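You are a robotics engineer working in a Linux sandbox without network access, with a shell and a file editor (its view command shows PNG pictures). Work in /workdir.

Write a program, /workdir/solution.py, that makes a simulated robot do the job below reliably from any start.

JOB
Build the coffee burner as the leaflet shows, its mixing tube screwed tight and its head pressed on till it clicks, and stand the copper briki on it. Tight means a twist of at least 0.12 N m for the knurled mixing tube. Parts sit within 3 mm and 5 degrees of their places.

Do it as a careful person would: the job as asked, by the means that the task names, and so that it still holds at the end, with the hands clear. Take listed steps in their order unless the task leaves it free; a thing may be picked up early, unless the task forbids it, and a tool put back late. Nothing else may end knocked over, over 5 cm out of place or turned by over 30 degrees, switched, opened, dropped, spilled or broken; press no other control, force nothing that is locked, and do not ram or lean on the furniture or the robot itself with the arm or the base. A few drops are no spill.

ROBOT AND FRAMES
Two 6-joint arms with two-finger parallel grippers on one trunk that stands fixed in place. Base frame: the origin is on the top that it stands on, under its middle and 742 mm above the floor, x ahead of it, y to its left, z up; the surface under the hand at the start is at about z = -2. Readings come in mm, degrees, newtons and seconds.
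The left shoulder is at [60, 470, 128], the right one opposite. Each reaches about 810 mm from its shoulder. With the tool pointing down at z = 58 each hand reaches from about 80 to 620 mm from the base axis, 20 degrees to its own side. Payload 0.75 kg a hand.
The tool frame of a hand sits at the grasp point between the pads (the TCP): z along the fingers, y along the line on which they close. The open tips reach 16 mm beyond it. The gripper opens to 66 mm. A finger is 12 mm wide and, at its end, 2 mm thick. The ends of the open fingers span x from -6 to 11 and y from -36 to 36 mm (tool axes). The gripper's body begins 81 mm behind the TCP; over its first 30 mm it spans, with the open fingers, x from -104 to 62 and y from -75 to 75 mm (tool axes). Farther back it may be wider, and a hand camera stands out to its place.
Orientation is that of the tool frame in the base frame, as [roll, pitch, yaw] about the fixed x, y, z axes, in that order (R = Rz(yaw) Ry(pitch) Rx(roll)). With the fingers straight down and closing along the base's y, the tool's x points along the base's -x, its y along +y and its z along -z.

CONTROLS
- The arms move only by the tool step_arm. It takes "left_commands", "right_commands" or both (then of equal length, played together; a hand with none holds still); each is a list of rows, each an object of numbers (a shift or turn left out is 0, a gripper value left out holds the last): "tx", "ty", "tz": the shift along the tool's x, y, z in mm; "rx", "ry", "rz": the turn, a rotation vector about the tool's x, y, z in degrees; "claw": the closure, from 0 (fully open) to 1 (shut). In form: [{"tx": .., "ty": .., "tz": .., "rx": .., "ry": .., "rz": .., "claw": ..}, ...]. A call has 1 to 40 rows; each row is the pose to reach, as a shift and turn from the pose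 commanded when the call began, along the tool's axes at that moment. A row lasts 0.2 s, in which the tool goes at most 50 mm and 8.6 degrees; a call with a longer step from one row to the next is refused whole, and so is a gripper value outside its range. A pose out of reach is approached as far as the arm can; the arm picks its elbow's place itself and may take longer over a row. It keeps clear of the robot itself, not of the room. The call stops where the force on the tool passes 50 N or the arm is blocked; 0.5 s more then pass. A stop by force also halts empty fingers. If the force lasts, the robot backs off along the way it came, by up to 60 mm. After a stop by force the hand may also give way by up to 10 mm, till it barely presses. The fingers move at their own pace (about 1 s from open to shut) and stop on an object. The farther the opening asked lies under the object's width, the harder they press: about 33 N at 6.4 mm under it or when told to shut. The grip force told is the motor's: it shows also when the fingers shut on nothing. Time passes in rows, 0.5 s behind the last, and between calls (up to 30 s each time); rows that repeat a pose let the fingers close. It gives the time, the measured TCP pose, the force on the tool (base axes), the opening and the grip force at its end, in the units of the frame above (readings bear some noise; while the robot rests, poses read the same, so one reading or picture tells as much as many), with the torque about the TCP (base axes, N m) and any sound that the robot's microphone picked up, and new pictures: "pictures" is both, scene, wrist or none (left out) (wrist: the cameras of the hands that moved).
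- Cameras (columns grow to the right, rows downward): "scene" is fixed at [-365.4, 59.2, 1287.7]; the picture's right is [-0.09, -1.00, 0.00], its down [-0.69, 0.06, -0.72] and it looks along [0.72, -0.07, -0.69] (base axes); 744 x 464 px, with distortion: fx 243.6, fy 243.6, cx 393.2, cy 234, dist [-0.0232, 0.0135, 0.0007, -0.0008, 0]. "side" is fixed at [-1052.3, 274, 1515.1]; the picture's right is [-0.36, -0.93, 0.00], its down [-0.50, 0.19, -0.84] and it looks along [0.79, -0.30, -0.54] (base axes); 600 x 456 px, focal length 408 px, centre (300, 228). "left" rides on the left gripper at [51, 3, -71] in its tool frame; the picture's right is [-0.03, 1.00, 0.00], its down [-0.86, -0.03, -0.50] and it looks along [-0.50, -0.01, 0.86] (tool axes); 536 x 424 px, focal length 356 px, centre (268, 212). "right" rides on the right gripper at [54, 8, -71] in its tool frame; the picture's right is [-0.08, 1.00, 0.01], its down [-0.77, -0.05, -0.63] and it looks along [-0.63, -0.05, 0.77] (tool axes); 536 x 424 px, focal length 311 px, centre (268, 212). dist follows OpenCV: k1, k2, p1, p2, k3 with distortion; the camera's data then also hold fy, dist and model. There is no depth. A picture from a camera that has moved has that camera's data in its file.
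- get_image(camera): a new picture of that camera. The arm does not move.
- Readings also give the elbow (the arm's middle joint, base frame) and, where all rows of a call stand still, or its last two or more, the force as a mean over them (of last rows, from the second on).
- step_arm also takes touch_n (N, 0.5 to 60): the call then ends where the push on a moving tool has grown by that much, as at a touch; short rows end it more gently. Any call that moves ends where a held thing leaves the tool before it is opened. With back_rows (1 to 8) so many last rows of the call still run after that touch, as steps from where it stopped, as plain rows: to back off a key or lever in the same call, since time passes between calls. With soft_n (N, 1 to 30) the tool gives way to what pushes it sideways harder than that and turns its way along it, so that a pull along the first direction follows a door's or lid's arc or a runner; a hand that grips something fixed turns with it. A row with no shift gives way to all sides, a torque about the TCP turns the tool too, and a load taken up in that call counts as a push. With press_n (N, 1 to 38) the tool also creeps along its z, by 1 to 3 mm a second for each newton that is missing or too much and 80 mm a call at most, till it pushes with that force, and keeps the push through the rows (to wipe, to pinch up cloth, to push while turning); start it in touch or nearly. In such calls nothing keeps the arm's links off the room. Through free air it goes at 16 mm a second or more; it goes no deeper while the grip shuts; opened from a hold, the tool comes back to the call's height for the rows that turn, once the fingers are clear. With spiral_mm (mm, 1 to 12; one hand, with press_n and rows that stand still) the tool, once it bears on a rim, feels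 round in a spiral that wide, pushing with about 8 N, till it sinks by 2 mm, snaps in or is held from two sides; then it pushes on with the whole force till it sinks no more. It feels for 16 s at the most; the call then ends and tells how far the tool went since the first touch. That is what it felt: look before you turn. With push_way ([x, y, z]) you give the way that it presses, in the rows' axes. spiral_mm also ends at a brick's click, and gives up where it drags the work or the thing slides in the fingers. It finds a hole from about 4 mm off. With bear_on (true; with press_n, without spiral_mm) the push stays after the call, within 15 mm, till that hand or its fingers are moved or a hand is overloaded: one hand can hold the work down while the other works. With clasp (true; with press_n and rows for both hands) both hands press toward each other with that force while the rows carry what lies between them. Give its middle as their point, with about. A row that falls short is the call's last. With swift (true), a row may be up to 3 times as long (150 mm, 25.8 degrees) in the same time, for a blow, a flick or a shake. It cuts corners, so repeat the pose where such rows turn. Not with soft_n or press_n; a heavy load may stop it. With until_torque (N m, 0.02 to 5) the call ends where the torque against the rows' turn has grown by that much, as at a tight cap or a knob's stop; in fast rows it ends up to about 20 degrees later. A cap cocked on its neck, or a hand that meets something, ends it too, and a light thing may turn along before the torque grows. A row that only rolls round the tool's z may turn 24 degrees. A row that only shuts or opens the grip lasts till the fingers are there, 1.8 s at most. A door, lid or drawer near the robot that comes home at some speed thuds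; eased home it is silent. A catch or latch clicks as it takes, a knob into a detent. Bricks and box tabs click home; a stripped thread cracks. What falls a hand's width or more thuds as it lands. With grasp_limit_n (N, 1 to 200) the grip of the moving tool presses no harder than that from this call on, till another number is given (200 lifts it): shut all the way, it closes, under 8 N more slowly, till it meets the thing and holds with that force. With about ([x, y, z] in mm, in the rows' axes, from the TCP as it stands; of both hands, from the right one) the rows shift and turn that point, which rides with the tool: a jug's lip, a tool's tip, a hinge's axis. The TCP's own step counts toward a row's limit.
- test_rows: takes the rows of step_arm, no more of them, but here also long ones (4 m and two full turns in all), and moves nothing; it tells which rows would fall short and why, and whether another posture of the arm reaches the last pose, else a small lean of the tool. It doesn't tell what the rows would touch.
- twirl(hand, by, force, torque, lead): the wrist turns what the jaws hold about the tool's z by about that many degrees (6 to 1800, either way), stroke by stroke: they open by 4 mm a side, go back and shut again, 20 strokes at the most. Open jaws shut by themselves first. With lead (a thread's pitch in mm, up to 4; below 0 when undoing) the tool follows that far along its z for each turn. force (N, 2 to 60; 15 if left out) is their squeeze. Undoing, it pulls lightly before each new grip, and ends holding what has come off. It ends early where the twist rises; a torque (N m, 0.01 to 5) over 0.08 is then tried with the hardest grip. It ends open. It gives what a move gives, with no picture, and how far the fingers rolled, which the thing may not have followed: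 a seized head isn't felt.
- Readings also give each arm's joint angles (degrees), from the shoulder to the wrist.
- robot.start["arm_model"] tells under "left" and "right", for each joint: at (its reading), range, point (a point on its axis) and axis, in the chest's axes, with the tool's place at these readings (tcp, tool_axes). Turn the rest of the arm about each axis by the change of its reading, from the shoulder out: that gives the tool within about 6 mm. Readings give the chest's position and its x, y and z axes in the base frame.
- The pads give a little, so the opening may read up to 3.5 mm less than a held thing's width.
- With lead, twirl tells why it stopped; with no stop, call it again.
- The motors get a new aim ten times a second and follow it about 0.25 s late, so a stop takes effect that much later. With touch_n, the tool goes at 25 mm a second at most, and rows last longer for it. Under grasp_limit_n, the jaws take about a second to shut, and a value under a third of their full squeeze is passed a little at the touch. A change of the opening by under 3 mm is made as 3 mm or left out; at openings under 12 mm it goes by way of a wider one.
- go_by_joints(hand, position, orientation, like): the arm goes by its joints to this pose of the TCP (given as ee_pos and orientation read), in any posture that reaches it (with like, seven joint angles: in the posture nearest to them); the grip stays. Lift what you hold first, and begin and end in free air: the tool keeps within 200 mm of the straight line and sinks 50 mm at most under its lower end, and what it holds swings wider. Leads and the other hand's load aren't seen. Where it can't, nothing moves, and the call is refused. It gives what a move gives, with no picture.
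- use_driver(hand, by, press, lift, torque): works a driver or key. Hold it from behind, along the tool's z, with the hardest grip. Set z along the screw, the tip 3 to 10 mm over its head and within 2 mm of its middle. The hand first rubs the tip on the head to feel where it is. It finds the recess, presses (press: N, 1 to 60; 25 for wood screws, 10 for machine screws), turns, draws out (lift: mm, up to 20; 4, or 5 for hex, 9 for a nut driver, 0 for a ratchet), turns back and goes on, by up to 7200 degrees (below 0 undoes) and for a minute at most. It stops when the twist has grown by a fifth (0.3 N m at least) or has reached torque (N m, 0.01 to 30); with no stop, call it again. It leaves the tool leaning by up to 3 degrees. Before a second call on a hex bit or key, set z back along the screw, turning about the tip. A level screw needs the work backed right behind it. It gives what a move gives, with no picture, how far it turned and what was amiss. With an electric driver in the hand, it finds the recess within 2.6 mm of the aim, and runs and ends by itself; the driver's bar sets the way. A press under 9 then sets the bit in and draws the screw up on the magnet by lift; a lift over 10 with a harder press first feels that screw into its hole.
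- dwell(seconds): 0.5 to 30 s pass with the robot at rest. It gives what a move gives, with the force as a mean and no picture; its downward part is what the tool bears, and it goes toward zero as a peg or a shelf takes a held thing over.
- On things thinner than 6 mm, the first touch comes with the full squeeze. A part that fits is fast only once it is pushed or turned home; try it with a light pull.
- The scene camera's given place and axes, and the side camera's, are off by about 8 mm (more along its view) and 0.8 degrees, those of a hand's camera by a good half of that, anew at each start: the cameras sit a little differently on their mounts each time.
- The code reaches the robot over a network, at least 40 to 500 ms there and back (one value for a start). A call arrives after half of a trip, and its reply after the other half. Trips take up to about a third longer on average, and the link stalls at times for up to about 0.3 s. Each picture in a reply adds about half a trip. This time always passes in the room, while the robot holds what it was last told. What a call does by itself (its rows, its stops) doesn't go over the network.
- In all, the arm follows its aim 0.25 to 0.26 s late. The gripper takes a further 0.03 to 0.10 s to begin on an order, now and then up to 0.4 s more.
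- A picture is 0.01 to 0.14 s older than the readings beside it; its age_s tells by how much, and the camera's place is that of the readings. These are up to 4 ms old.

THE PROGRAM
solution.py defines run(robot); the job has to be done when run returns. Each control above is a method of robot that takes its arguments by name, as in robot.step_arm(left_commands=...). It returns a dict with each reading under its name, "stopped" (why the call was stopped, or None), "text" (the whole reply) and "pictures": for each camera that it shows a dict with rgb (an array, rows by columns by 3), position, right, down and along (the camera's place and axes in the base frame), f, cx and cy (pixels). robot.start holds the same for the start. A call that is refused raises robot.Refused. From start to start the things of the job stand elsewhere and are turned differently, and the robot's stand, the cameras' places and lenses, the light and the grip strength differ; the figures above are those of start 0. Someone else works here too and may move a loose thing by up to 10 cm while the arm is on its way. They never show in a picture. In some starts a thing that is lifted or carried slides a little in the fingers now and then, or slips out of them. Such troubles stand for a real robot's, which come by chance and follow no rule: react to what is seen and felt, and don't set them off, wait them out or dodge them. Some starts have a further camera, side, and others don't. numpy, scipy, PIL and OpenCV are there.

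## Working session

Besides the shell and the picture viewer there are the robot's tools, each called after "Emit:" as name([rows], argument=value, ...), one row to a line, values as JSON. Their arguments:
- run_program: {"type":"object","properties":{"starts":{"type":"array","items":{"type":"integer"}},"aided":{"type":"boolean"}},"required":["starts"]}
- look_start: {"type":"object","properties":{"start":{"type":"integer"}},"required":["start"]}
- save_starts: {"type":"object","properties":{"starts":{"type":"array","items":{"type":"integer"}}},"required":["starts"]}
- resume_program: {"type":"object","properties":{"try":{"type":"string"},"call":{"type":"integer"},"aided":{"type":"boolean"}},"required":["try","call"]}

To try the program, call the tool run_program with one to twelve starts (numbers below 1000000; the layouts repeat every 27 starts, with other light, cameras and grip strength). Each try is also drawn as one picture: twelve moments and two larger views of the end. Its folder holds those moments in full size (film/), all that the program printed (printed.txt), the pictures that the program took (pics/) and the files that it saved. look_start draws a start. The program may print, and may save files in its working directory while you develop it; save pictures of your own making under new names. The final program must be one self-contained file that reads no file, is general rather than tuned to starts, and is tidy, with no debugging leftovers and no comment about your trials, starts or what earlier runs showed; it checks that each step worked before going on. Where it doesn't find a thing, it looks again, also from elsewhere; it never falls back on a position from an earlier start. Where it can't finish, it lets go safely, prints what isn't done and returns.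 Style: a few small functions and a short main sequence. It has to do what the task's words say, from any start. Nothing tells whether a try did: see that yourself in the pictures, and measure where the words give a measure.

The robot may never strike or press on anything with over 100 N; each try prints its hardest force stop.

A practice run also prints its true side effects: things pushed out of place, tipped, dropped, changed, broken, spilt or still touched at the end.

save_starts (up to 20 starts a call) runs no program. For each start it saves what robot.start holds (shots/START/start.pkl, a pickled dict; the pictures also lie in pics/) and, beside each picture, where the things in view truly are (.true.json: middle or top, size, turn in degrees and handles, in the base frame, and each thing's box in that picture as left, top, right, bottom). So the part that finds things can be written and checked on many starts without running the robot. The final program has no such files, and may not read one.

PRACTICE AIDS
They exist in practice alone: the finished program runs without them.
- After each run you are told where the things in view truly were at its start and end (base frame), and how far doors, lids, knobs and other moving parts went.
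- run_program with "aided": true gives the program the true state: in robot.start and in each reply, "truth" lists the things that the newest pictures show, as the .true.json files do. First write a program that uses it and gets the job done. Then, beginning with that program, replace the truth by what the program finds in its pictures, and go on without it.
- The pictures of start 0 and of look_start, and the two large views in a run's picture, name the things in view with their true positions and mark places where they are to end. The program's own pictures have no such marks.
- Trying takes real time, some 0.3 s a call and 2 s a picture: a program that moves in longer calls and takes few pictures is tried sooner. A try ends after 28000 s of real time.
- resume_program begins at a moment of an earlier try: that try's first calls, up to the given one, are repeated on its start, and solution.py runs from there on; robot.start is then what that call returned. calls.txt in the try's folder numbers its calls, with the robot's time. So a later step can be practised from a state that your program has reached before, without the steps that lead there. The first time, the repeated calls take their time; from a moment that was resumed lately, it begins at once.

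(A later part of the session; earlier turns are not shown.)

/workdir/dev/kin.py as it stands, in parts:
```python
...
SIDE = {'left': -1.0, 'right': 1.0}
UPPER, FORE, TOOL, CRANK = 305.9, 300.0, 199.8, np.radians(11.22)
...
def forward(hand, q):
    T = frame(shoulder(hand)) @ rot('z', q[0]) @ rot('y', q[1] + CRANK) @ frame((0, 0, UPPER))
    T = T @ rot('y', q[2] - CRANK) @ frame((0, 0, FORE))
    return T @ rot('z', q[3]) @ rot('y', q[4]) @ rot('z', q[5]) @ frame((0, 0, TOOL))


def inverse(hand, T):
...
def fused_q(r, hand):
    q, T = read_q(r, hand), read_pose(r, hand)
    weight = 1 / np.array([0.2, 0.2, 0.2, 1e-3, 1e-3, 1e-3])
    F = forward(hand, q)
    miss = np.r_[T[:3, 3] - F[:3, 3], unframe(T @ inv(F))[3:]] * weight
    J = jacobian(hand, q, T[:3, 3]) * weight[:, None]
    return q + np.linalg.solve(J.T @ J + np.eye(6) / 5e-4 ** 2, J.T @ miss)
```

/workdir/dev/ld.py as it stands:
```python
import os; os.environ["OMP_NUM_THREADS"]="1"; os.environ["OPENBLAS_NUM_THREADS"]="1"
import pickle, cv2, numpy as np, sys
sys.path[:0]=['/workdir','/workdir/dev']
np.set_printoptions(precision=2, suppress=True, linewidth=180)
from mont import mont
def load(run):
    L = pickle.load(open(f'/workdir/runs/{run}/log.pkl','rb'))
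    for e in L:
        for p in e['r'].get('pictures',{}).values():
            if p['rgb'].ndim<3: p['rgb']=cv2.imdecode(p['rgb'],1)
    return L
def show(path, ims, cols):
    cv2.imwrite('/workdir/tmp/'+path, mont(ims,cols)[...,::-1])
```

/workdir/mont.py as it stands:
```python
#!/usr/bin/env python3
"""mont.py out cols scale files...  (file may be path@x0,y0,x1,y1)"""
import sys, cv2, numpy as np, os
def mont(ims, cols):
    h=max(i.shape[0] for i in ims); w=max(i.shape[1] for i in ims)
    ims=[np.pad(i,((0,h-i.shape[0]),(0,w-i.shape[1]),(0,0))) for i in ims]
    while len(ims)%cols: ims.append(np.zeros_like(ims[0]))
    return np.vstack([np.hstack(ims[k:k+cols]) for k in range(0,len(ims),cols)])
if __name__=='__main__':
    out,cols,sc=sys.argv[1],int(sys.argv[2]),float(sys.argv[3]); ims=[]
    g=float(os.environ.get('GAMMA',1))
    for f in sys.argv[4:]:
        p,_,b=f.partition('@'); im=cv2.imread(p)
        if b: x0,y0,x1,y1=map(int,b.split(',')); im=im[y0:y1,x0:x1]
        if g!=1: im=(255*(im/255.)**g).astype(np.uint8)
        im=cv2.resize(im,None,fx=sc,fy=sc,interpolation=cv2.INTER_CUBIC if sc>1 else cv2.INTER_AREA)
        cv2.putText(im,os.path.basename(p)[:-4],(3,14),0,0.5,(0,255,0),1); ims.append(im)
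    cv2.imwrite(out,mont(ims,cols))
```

View /workdir/tmp/a.png

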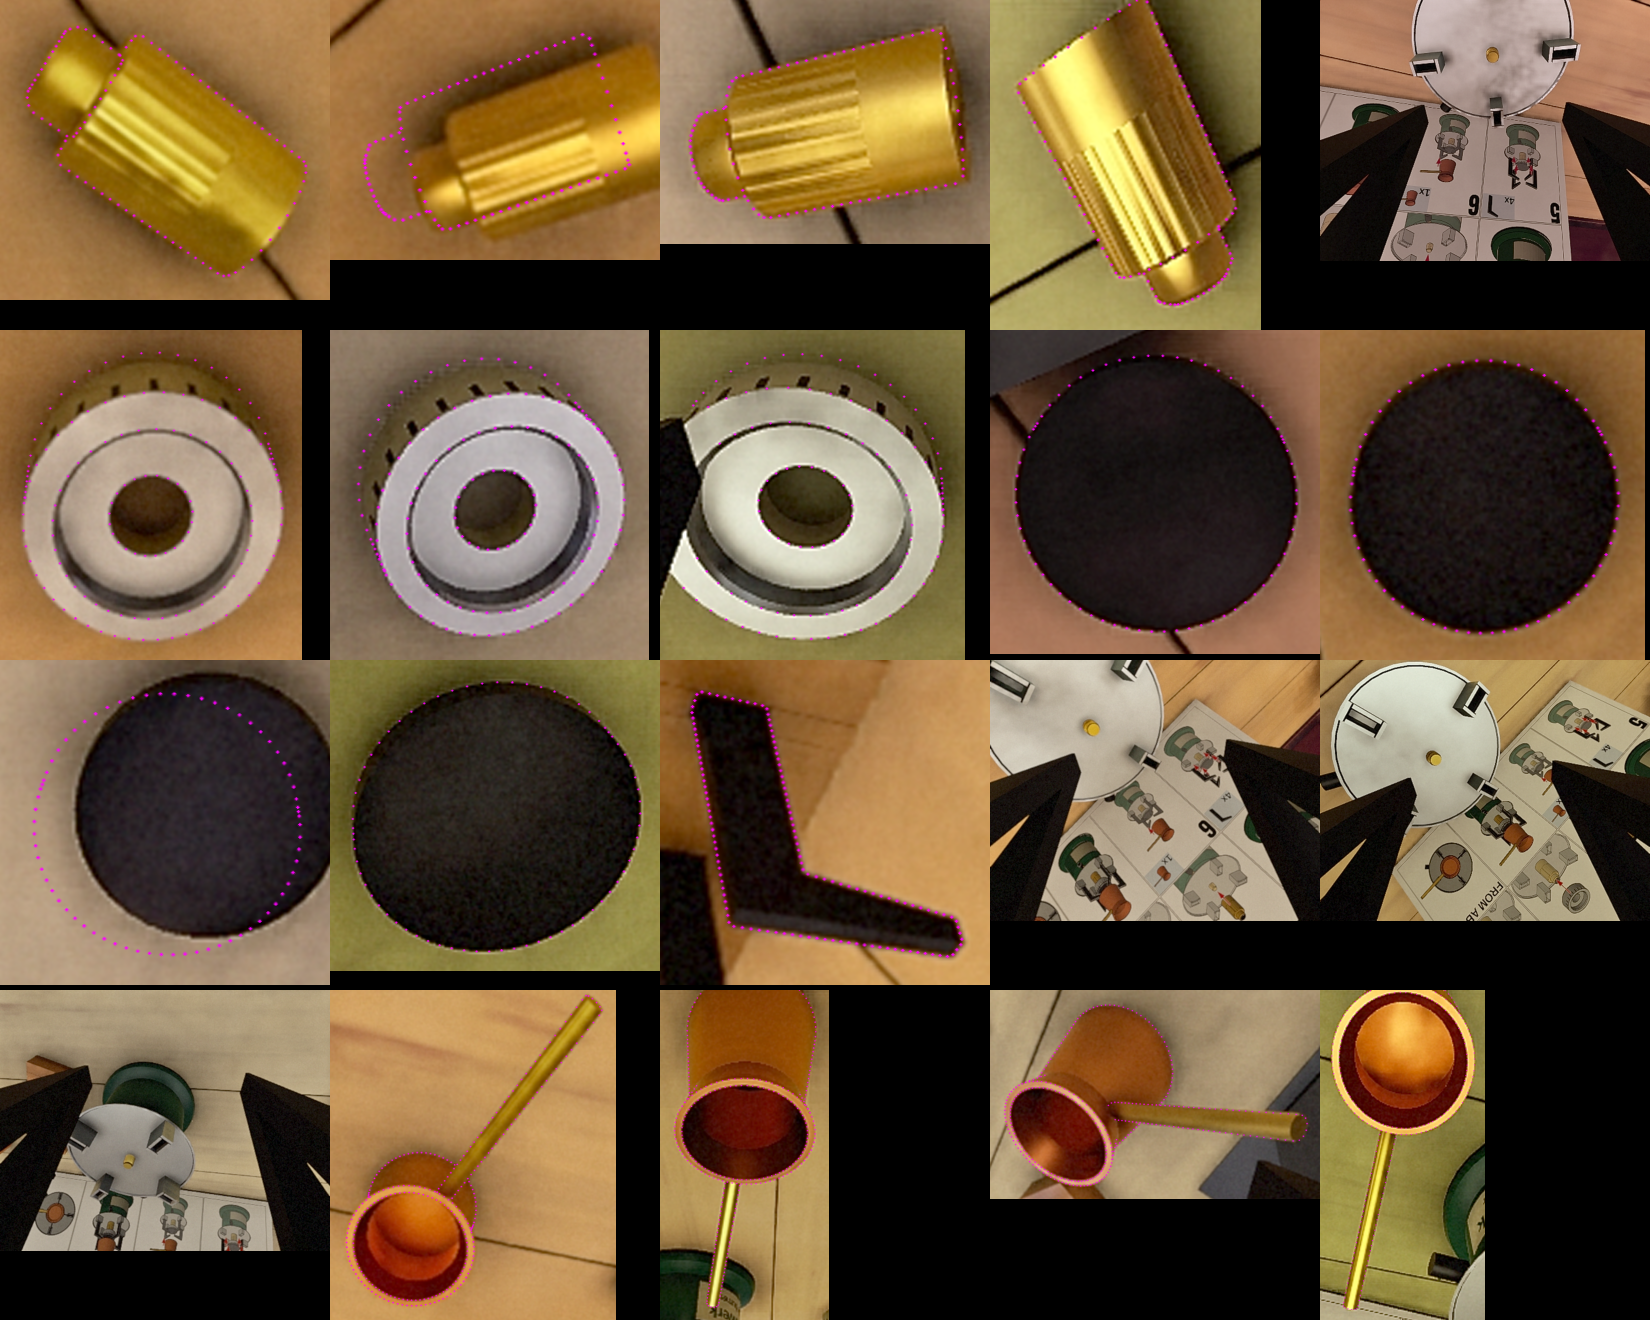

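```bash
cd /workdir && cat > tmp/s1.py <<'E'
import sys; sys.path.insert(0,'/workdir/dev')
from ld import *; from kin import *
for run in ('006_start40','006_start41','006_start42','006_start43'):
    L=load(run)
    for h in SIDE:
        X=[];Y=[]
        for i,e in enumerate(L):
            if e['name']=='step_arm' and h+'_commands' in e['kw']:
                if e['r']['stopped'] or 'short' in e['r']['text']: break
                q=fused_q(e['r'],h); a=inverse(h,e['cmd'][h])
                if e['tag'] in('settle','drop'): continue
                T=forward(h,q); u=np.array([np.cos(q[0]),np.sin(q[0]),0])
                X.append([np.sin(q[1]+CRANK),np.sin(q[1]+q[2]),T[:3,2]@u]); Y.append(np.degrees(q-a))
        X=np.array(X);Y=np.array(Y)
        print(run,h,len(X),'mean',Y.mean(0),'sd',Y.std(0),'sh',np.linalg.lstsq(X[:,:2],Y[:,1])[0],'el',np.linalg.lstsq(X[:,1:2],Y[:,2])[0])
L=load('006_start40'); h='right'; n=0
for i,e in enumerate(L):
    if e['tag'] in('settle','drop') and h+'_commands' in e['kw'] and n<45:
        n+=1
        q=fused_q(e['r'],h); a=inverse(h,e['cmd'][h]); q0=fused_q(L[i-1]['r'],h); a0=inverse(h,L[i-1]['cmd'][h])
        print(e['tag'][0],np.degrees(a-a0),np.degrees(q-q0),np.degrees(q-a))
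print(np.degrees(q)); print(L[-1]['r']['text'])
E
python tmp/s1.py
```

```text
006_start40 left 16 mean [-0.05  0.59  0.38  0.04 -0.03  0.03] sd [0.32 0.42 0.38 0.25 0.22 0.41] sh [0.48 0.61] el [0.39]
006_start40 right 29 mean [-0.01  0.51  0.74 -0.08 -0.04 -0.04] sd [0.37 0.52 0.51 0.21 0.25 0.47] sh [0.57 0.41] el [0.78]
006_start41 left 33 mean [-0.    0.64  0.22 -0.05  0.21  0.02] sd [0.41 0.48 0.52 0.23 0.29 0.48] sh [0.53 0.58] el [0.24]
006_start41 right 27 mean [-0.02  0.45  0.63 -0.03  0.06 -0.16] sd [0.36 0.45 0.54 0.19 0.22 0.37] sh [0.1  0.46] el [0.65]
006_start42 left 31 mean [-0.12  0.4   0.72  0.04  0.05  0.02] sd [0.33 0.59 0.65 0.26 0.36 0.39] sh [0.89 0.29] el [0.77]
006_start42 right 18 mean [ 0.2   0.14  0.85 -0.07 -0.16  0.18] sd [0.59 0.45 0.51 0.26 0.32 0.45] sh [0.16 0.15] el [0.87]
006_start43 left 16 mean [-0.08  0.6   0.57  0.11 -0.12 -0.1 ] sd [0.39 0.57 0.55 0.25 0.16 0.35] sh [0.57 0.55] el [0.59]
006_start43 right 31 mean [ 0.14  0.65  0.54 -0.01  0.09  0.04] sd [0.35 0.52 0.6  0.23 0.21 0.44] sh [0.34 0.61] el [0.57]
s [-0.25 -1.25 -0.21  1.37 -1.31 -0.84] [ 0.02  0.01 -0.01  1.   -1.42 -0.22] [-0.1   2.12  0.75 -0.16  0.53 -0.05]
s [-0.   -0.89  0.03 -0.39  0.37  0.26] [ 0.02 -0.73 -0.01  0.01  0.11  0.01] [-0.07  2.28  0.7   0.24  0.26 -0.3 ]
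s [ 0.05  0.55 -0.08 -0.21 -0.18  0.07] [-0.03 -0.01 -0.01 -0.01 -0.51 -0.01] [-0.15  1.72  0.78  0.45 -0.06 -0.37]
s [-0.07 -0.08  0.14  0.2   0.59 -0.09] [ 0.02  0.   -0.01 -0.4   0.69  0.  ] [-0.07  1.8   0.63 -0.15  0.04 -0.29]
s [ 0.03  0.05 -0.09  0.28 -0.05  0.03] [-0.    0.01  0.    0.28  0.   -0.01] [-0.1   1.76  0.72 -0.14  0.09 -0.32]
s [ 0.02 -0.01  0.03 -0.2  -0.02  0.41] [-0.   -0.   -0.    0.   -0.    0.41] [-0.13  1.76  0.7   0.06  0.11 -0.32]
s [ 0.01 -0.    0.01 -0.04 -0.01 -0.57] [-0.    0.    0.02  0.2  -0.18 -0.2 ] [-0.14  1.77  0.7   0.29 -0.06  0.05]
s [-0.01  0.02 -0.04 -0.15 -0.08 -0.18] [-0.   -0.01 -0.02 -0.4   0.08 -0.  ] [-0.13  1.74  0.73  0.04  0.1   0.22]
s [-0.01 -0.02  0.01  0.42  0.01 -0.17] [-0.01 -0.    0.01  0.11 -0.19 -0.1 ] [-0.13  1.75  0.73 -0.27 -0.1   0.3 ]
s [-0.03 -0.06  0.12  0.17  0.17  0.3 ] [0.01 0.02 0.01 0.4  0.31 0.  ] [-0.09  1.83  0.62 -0.04  0.04 -0.  ]
s [ 0.02  0.08 -0.11 -0.47 -0.29  0.04] [ 0.02 -0.01 -0.01 -0.5  -0.32 -0.  ] [-0.1   1.74  0.72 -0.07  0.01 -0.04]
s [ 0.03 -0.06  0.1   0.33  0.3   0.01] [-0.01  0.    0.01 -0.    0.51 -0.  ] [-0.13  1.81  0.63 -0.4   0.23 -0.05]
s [-0.01  0.08 -0.16  0.19 -0.33 -0.01] [-0.01 -0.   -0.    0.4  -0.3  -0.  ] [-0.13  1.73  0.78 -0.19  0.26 -0.05]
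s [-0.02  0.02 -0.05 -0.33  0.2  -0.02] [-0.   -0.   -0.01 -0.02 -0.1  -0.01] [-0.11  1.71  0.82  0.11 -0.05 -0.04]
s [ 0.02  0.04 -0.09 -0.11 -0.05  0.02] [0. 0. 0. 0. 0. 0.] [-0.13  1.67  0.91  0.22  0.01 -0.06]
s [ 0.    0.    0.   -0.11  0.    0.  ] [0. 0. 0. 0. 0. 0.] [-0.13  1.67  0.91  0.33  0.01 -0.06]
s [ 0.    0.    0.   -0.11  0.    0.  ] [0. 0. 0. 0. 0. 0.] [-0.13  1.67  0.91  0.43  0.01 -0.06]
s [ 0.    0.    0.   -0.11  0.    0.  ] [ 0.   -0.   -0.   -0.68  0.19  0.01] [-0.13  1.67  0.9  -0.14  0.19 -0.06]
s [-0.03 -0.1   0.22  0.55 -0.02 -0.05] [ 0.   -0.    0.02  0.2  -0.08  0.  ] [-0.1   1.77  0.7  -0.49  0.13 -0.  ]
s [ 0.    0.01 -0.04  0.35  0.03  0.01] [ 0.01  0.   -0.01  0.4   0.08  0.  ] [-0.1   1.76  0.72 -0.43  0.19 -0.01]
d [ 0.01  1.64  0.05 -0.16 -0.03  0.03] [-0.    0.49 -0.    0.2   0.   -0.  ] [-0.12  0.61  0.67 -0.08  0.22 -0.04]
s [-0.01 -2.25 -0.04 -3.84  1.77  1.94] [ 0.01 -0.78  0.01 -3.3   1.41  1.29] [-0.1   2.08  0.73  0.46 -0.14 -0.69]
s [ 0.02 -0.38 -0.1  -0.59 -0.2   0.41] [ 0.   -0.4  -0.01 -0.9   0.19  0.61] [-0.12  2.07  0.82  0.15  0.24 -0.5 ]
s [ 0.01  0.52  0.05  0.37  0.1  -0.58] [-0.01 -0.01 -0.    0.61 -0.1  -0.1 ] [-0.14  1.55  0.76  0.39  0.04 -0.02]
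s [-0.03 -0.   -0.01 -0.32 -0.1  -0.15] [ 0.   -0.    0.01 -0.31  0.02 -0.11] [-0.11  1.55  0.79  0.4   0.16  0.03]
s [ 0.02  0.01 -0.05  0.13  0.14  0.61] [ 0.    0.01 -0.12 -0.39 -0.13  0.51] [-0.12  1.54  0.72 -0.12 -0.1  -0.07]
s [-0.    0.06 -0.2   0.39  0.39 -0.61] [-0.01 -0.    0.02  0.4   0.11  0.  ] [-0.14  1.47  0.94 -0.12 -0.38  0.54]
s [-0.02 -0.12  0.24 -0.19 -0.2  -0.57] [-0.    0.02  0.11 -0.02 -0.09 -0.83] [-0.12  1.61  0.81  0.05 -0.27  0.28]
s [-0.    0.07  0.02  0.26 -0.01  0.57] [-0.   -0.01 -0.    0.11  0.4  -0.08] [-0.12  1.54  0.79 -0.1   0.15 -0.37]
s [ 0.01 -0.01 -0.   -0.2  -0.3   0.32] [-0.    0.01  0.02 -0.1  -0.29  0.6 ] [-0.13  1.56  0.81  0.    0.16 -0.09]
s [-0.01 -0.04  0.12  0.22  0.14 -0.62] [ 0.  -0.  -0.   0.1 -0.   0. ] [-0.12  1.6   0.68 -0.11  0.02  0.53]
s [ 0.    0.   -0.01 -0.19  0.   -0.27] [ 0.   -0.    0.01 -0.1  -0.19 -0.6 ] [-0.11  1.59  0.7  -0.02 -0.18  0.21]
s [ 0.02 -0.08  0.15 -0.13 -0.2   0.68] [ 0.01 -0.03  0.08 -0.18 -0.    0.01] [-0.12  1.64  0.63 -0.06  0.02 -0.46]
s [-0.    0.05 -0.12  0.28  0.17  0.33] [-0.02 -0.01 -0.02  0.49 -0.02  0.49] [-0.13  1.57  0.73  0.14 -0.17 -0.3 ]
s [-0.03 -0.03  0.02 -0.31 -0.09 -0.67] [ 0.02  0.03 -0.01 -0.39 -0.02  0.  ] [-0.08  1.63  0.7   0.06 -0.09  0.37]
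s [ 0.03  0.13 -0.17  0.29  0.47  0.3 ] [ 0.01  0.01  0.04  0.3   0.43 -0.2 ] [-0.11  1.51  0.91  0.07 -0.13 -0.14]
s [ 0.01 -0.1   0.25 -0.43 -0.66 -0.2 ] [-0.01 -0.01 -0.   -0.4   0.01 -0.  ] [-0.13  1.6   0.66  0.09  0.54  0.06]
s [-0.03 -0.02  0.    0.49 -0.4  -0.05] [-0.01 -0.   -0.02  0.28 -0.61 -0.11] [-0.12  1.62  0.64 -0.11  0.33  0.  ]
s [-0.01  0.06 -0.15 -0.17  0.55  0.36] [0.01 0.01 0.01 0.12 0.3  0.01] [-0.1   1.56  0.79  0.18  0.08 -0.34]
s [-0.01 -0.02  0.07 -0.19 -0.2   0.16] [-0.    0.   -0.    0.08 -0.   -0.01] [-0.09  1.59  0.72  0.44  0.28 -0.51]
s [ 0.02  0.01 -0.02 -0.25  0.01  0.19] [ 0.   -0.01 -0.01 -0.29 -0.2   0.31] [-0.11  1.57  0.73  0.4   0.07 -0.39]
s [-0.    0.05 -0.14  0.18  0.3  -0.16] [-0. -0.  0. -0.  0. -0.] [-0.11  1.51  0.87  0.22 -0.23 -0.23]
s [-0.   -0.03  0.04  0.    0.18 -0.  ] [0. 0. 0. 0. 0. 0.] [-0.11  1.54  0.83  0.22 -0.41 -0.23]
s [0.   0.   0.   0.   0.18 0.  ] [-0.    0.    0.01 -0.02  0.9  -0.01] [-0.12  1.54  0.83  0.2   0.32 -0.24]
s [ 0.01 -0.03  0.07 -0.09 -0.75  0.  ] [-0.   -0.   -0.02 -0.28 -0.72  0.01] [-0.13  1.56  0.75  0.    0.35 -0.23]
[74.22 31.39 56.38 -2.79 63.19 91.01]
time: 525.4
left_ee_pos: [230.3, 467.6, 321.9]
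left_orientation: [179.8, -5.7, -178.7]
left_force: [3.1, -1.1, 1.8]
left_ft_torque: [0.01, -0.04, 0.08]
left_gripper_width: 66.0
left_grip_force: 0.1
left_joint angles: [0.8, -28.8, 0.0, 99.0, 0.0, 115.5, 2.1]
left_elbow: [-32.1, 471.1, 420.1]
right_ee_pos: [230.6, -467.8, 317.6]
right_orientation: [-179.9, -5.3, 179.9]
right_force: [2.9, 1.6, 2.5]
right_ft_torque: [0.02, -0.11, -0.09]
right_gripper_width: 66.0
right_grip_force: 0.1
right_joint angles: [0.7, -29.2, 0.0, 100.2, 0.0, 114.3, 0.7]
right_elbow: [-33.9, -471.0, 419.1]
right joints allow a turn about the tool's z of: [170.0, -170.0]
chest position: [0.1, -0.1, 128.0]
chest axes: [[1.0, 0.0, 0.0], [0.0, 1.0, 0.0], [0.0, 0.0, 1.0]]
head pan, tilt: [5.8, 63.2]
```

```bash
cd /workdir && python - <<'E'
import json,glob,numpy as np
np.set_printoptions(precision=0,suppress=True,linewidth=200)
import collections
for s in range(27):
    T={}
    for f in glob.glob(f'shots/{s}/pics/*.true.json'):
        d=json.load(open(f))
        for t in (d if isinstance(d,list) else d['things']):
            T[(t['name'],tuple(t['centre']))]=t
    T=list(T.values())
    if s==0: print(T[0]); print([t for t in T if t['name']=='leaflet'])
    job=[t for t in T if any(k in t['name'] for k in('burner','tube','flame','rest','briki'))]
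    out=[]
    for t in T:
        if t in job: continue
        if t['name']=='leaflet':
            a=np.radians(t['yaw']); n=np.array([-np.sin(a),np.cos(a)])
            j=min(job,key=lambda j:(np.array(t['centre'][:2])-j['centre'][:2])@n)
            out.append(('LEAF',j['name'][-5:],int((np.array(t['centre'][:2])-j['centre'][:2])@n-t['size'][1]/2))); continue
        j=min(job,key=lambda j:np.hypot(*(np.array(j['centre'])-t['centre'])[:2]))
        d=np.hypot(*(np.array(j['centre'])-t['centre'])[:2])
        if d<300: out.append((t['name'],[int(x) for x in t['centre'][:2]],[int(x) for x in t['size']],j['name'][-5:],int(d)))
    b=[t for t in T if t['name']=='burner body'][0]
    print(s,[int(np.hypot(b['centre'][0]-60,b['centre'][1]-y)) for y in (470,-470)],out)
E
```

```text
{'name': 'burner body', 'centre': [170.0, -102.0, 54.0], 'size': [125.0, 125.0, 113.0], 'yaw': 7.0, 'tilt': 0, 'foot_top_z': [-2.0, 110.0]}
[]
0 [582, 384] []
1 [482, 472] [('LEAF', 'e cap', -5)]
2 [436, 524] [('LEAF', 'briki', 29)]
3 [494, 476] [('LEAF', ' rest', 161)]
4 [466, 530] [('LEAF', ' body', 179)]
5 [500, 471] [('ouzo glass', [376, -619], [46, 46, 105], ' rest', 244)]
6 [380, 575] [('LEAF', 'briki', 122)]
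7 [375, 599] [('LEAF', ' tube', 59)]
8 [626, 418] [('LEAF', 'e cap', 113)]
9 [453, 564] [('LEAF', ' rest', 63)]
10 [406, 600] [('LEAF', ' rest', 102)]
11 [476, 512] [('LEAF', ' rest', 68)]
12 [598, 400] [('ouzo glass', [604, -484], [48, 48, 98], ' rest', 285)]
13 [388, 608] [('LEAF', ' rest', -8)]
14 [530, 516] []
15 [562, 407] [('ouzo glass', [433, -594], [46, 46, 109], 'briki', 273), ('LEAF', ' rest', 86)]
16 [493, 559] [('LEAF', ' rest', 21)]
17 [463, 531] [('LEAF', ' rest', 112)]
18 [459, 550] [('LEAF', ' rest', 92)]
19 [456, 528] [('LEAF', ' body', 90)]
20 [362, 603] [('LEAF', 'e cap', 120)]
21 [471, 489] [('LEAF', 'e cap', 120)]
22 [479, 483] [('LEAF', 'briki', -41)]
23 [550, 440] [('LEAF', ' head', 173)]
24 [440, 515] []
25 [370, 605] [('LEAF', 'e cap', 83)]
26 [430, 593] [('LEAF', ' rest', 86)]
```

```bash
cd /workdir && cat > tmp/v1.py <<'E'
import sys; sys.path.insert(0,'/workdir/dev')
from ld import *
L=load('006_start40')
ims=[cv2.resize(p['rgb'],None,fx=.75,fy=.75,interpolation=cv2.INTER_AREA) for e in L if e['tag']=='survey' for p in e['r']['pictures'].values()]
show('a.png',ims,4)
tr={t['name']:t for e in L for t in e['r'].get('truth',[])}
for t in tr.values(): print(t)
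E
python tmp/v1.py
```

```text
{'name': 'burner body', 'centre': [222.0, 117.0, 52.0], 'size': [125.0, 125.0, 113.0], 'yaw': 30.0, 'tilt': 0, 'foot_top_z': [-5.0, 108.0]}
{'name': 'flame cap', 'centre': [126.0, 338.0, 1.0], 'size': [44.0, 44.0, 13.0], 'yaw': 34.0, 'tilt': 0, 'foot_top_z': [-5.0, 8.0]}
{'name': 'pot rest', 'centre': [429.0, -231.0, 34.0], 'size': [43.0, 4.0, 69.0], 'yaw': -45.0, 'tilt': 0, 'foot_top_z': [0.0, 69.0]}
{'name': 'copper briki', 'centre': [158.0, -159.0, 39.0], 'size': [139.0, 58.0, 88.0], 'yaw': 167.0, 'tilt': 0, 'foot_top_z': [-5.0, 83.0]}
{'name': 'knurled mixing tube', 'centre': [186.0, -33.0, 6.0], 'size': [22.0, 22.0, 40.0], 'yaw': -62.0, 'tilt': 90, 'foot_top_z': [-5.0, 17.0]}
{'name': 'burner head', 'centre': [73.0, 58.0, 3.0], 'size': [42.0, 42.0, 15.0], 'yaw': 20.0, 'tilt': 0, 'foot_top_z': [-5.0, 10.0]}
{'name': 'leaflet', 'centre': [447.0, 84.0, 136.0], 'size': [447.0, 205.0, 282.0], 'yaw': -76.0, 'tilt': 0, 'foot_top_z': [-5.0, 277.0]}
{'name': 'pot rest rack', 'centre': [400.0, -280.0, 6.0], 'size': [52.0, 141.0, 21.0], 'yaw': -45.0, 'tilt': 0, 'foot_top_z': [-5.0, 16.0]}
{'name': 'ouzo glass', 'centre': [605.0, -505.0, 45.0], 'size': [46.0, 46.0, 100.0], 'yaw': -35.0, 'tilt': 0, 'foot_top_z': [-5.0, 95.0]}
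{'name': 'cappuccino cup', 'centre': [376.0, 620.0, 29.0], 'size': [112.0, 90.0, 68.0], 'yaw': -140.0, 'tilt': 0, 'foot_top_z': [-5.0, 63.0]}
```

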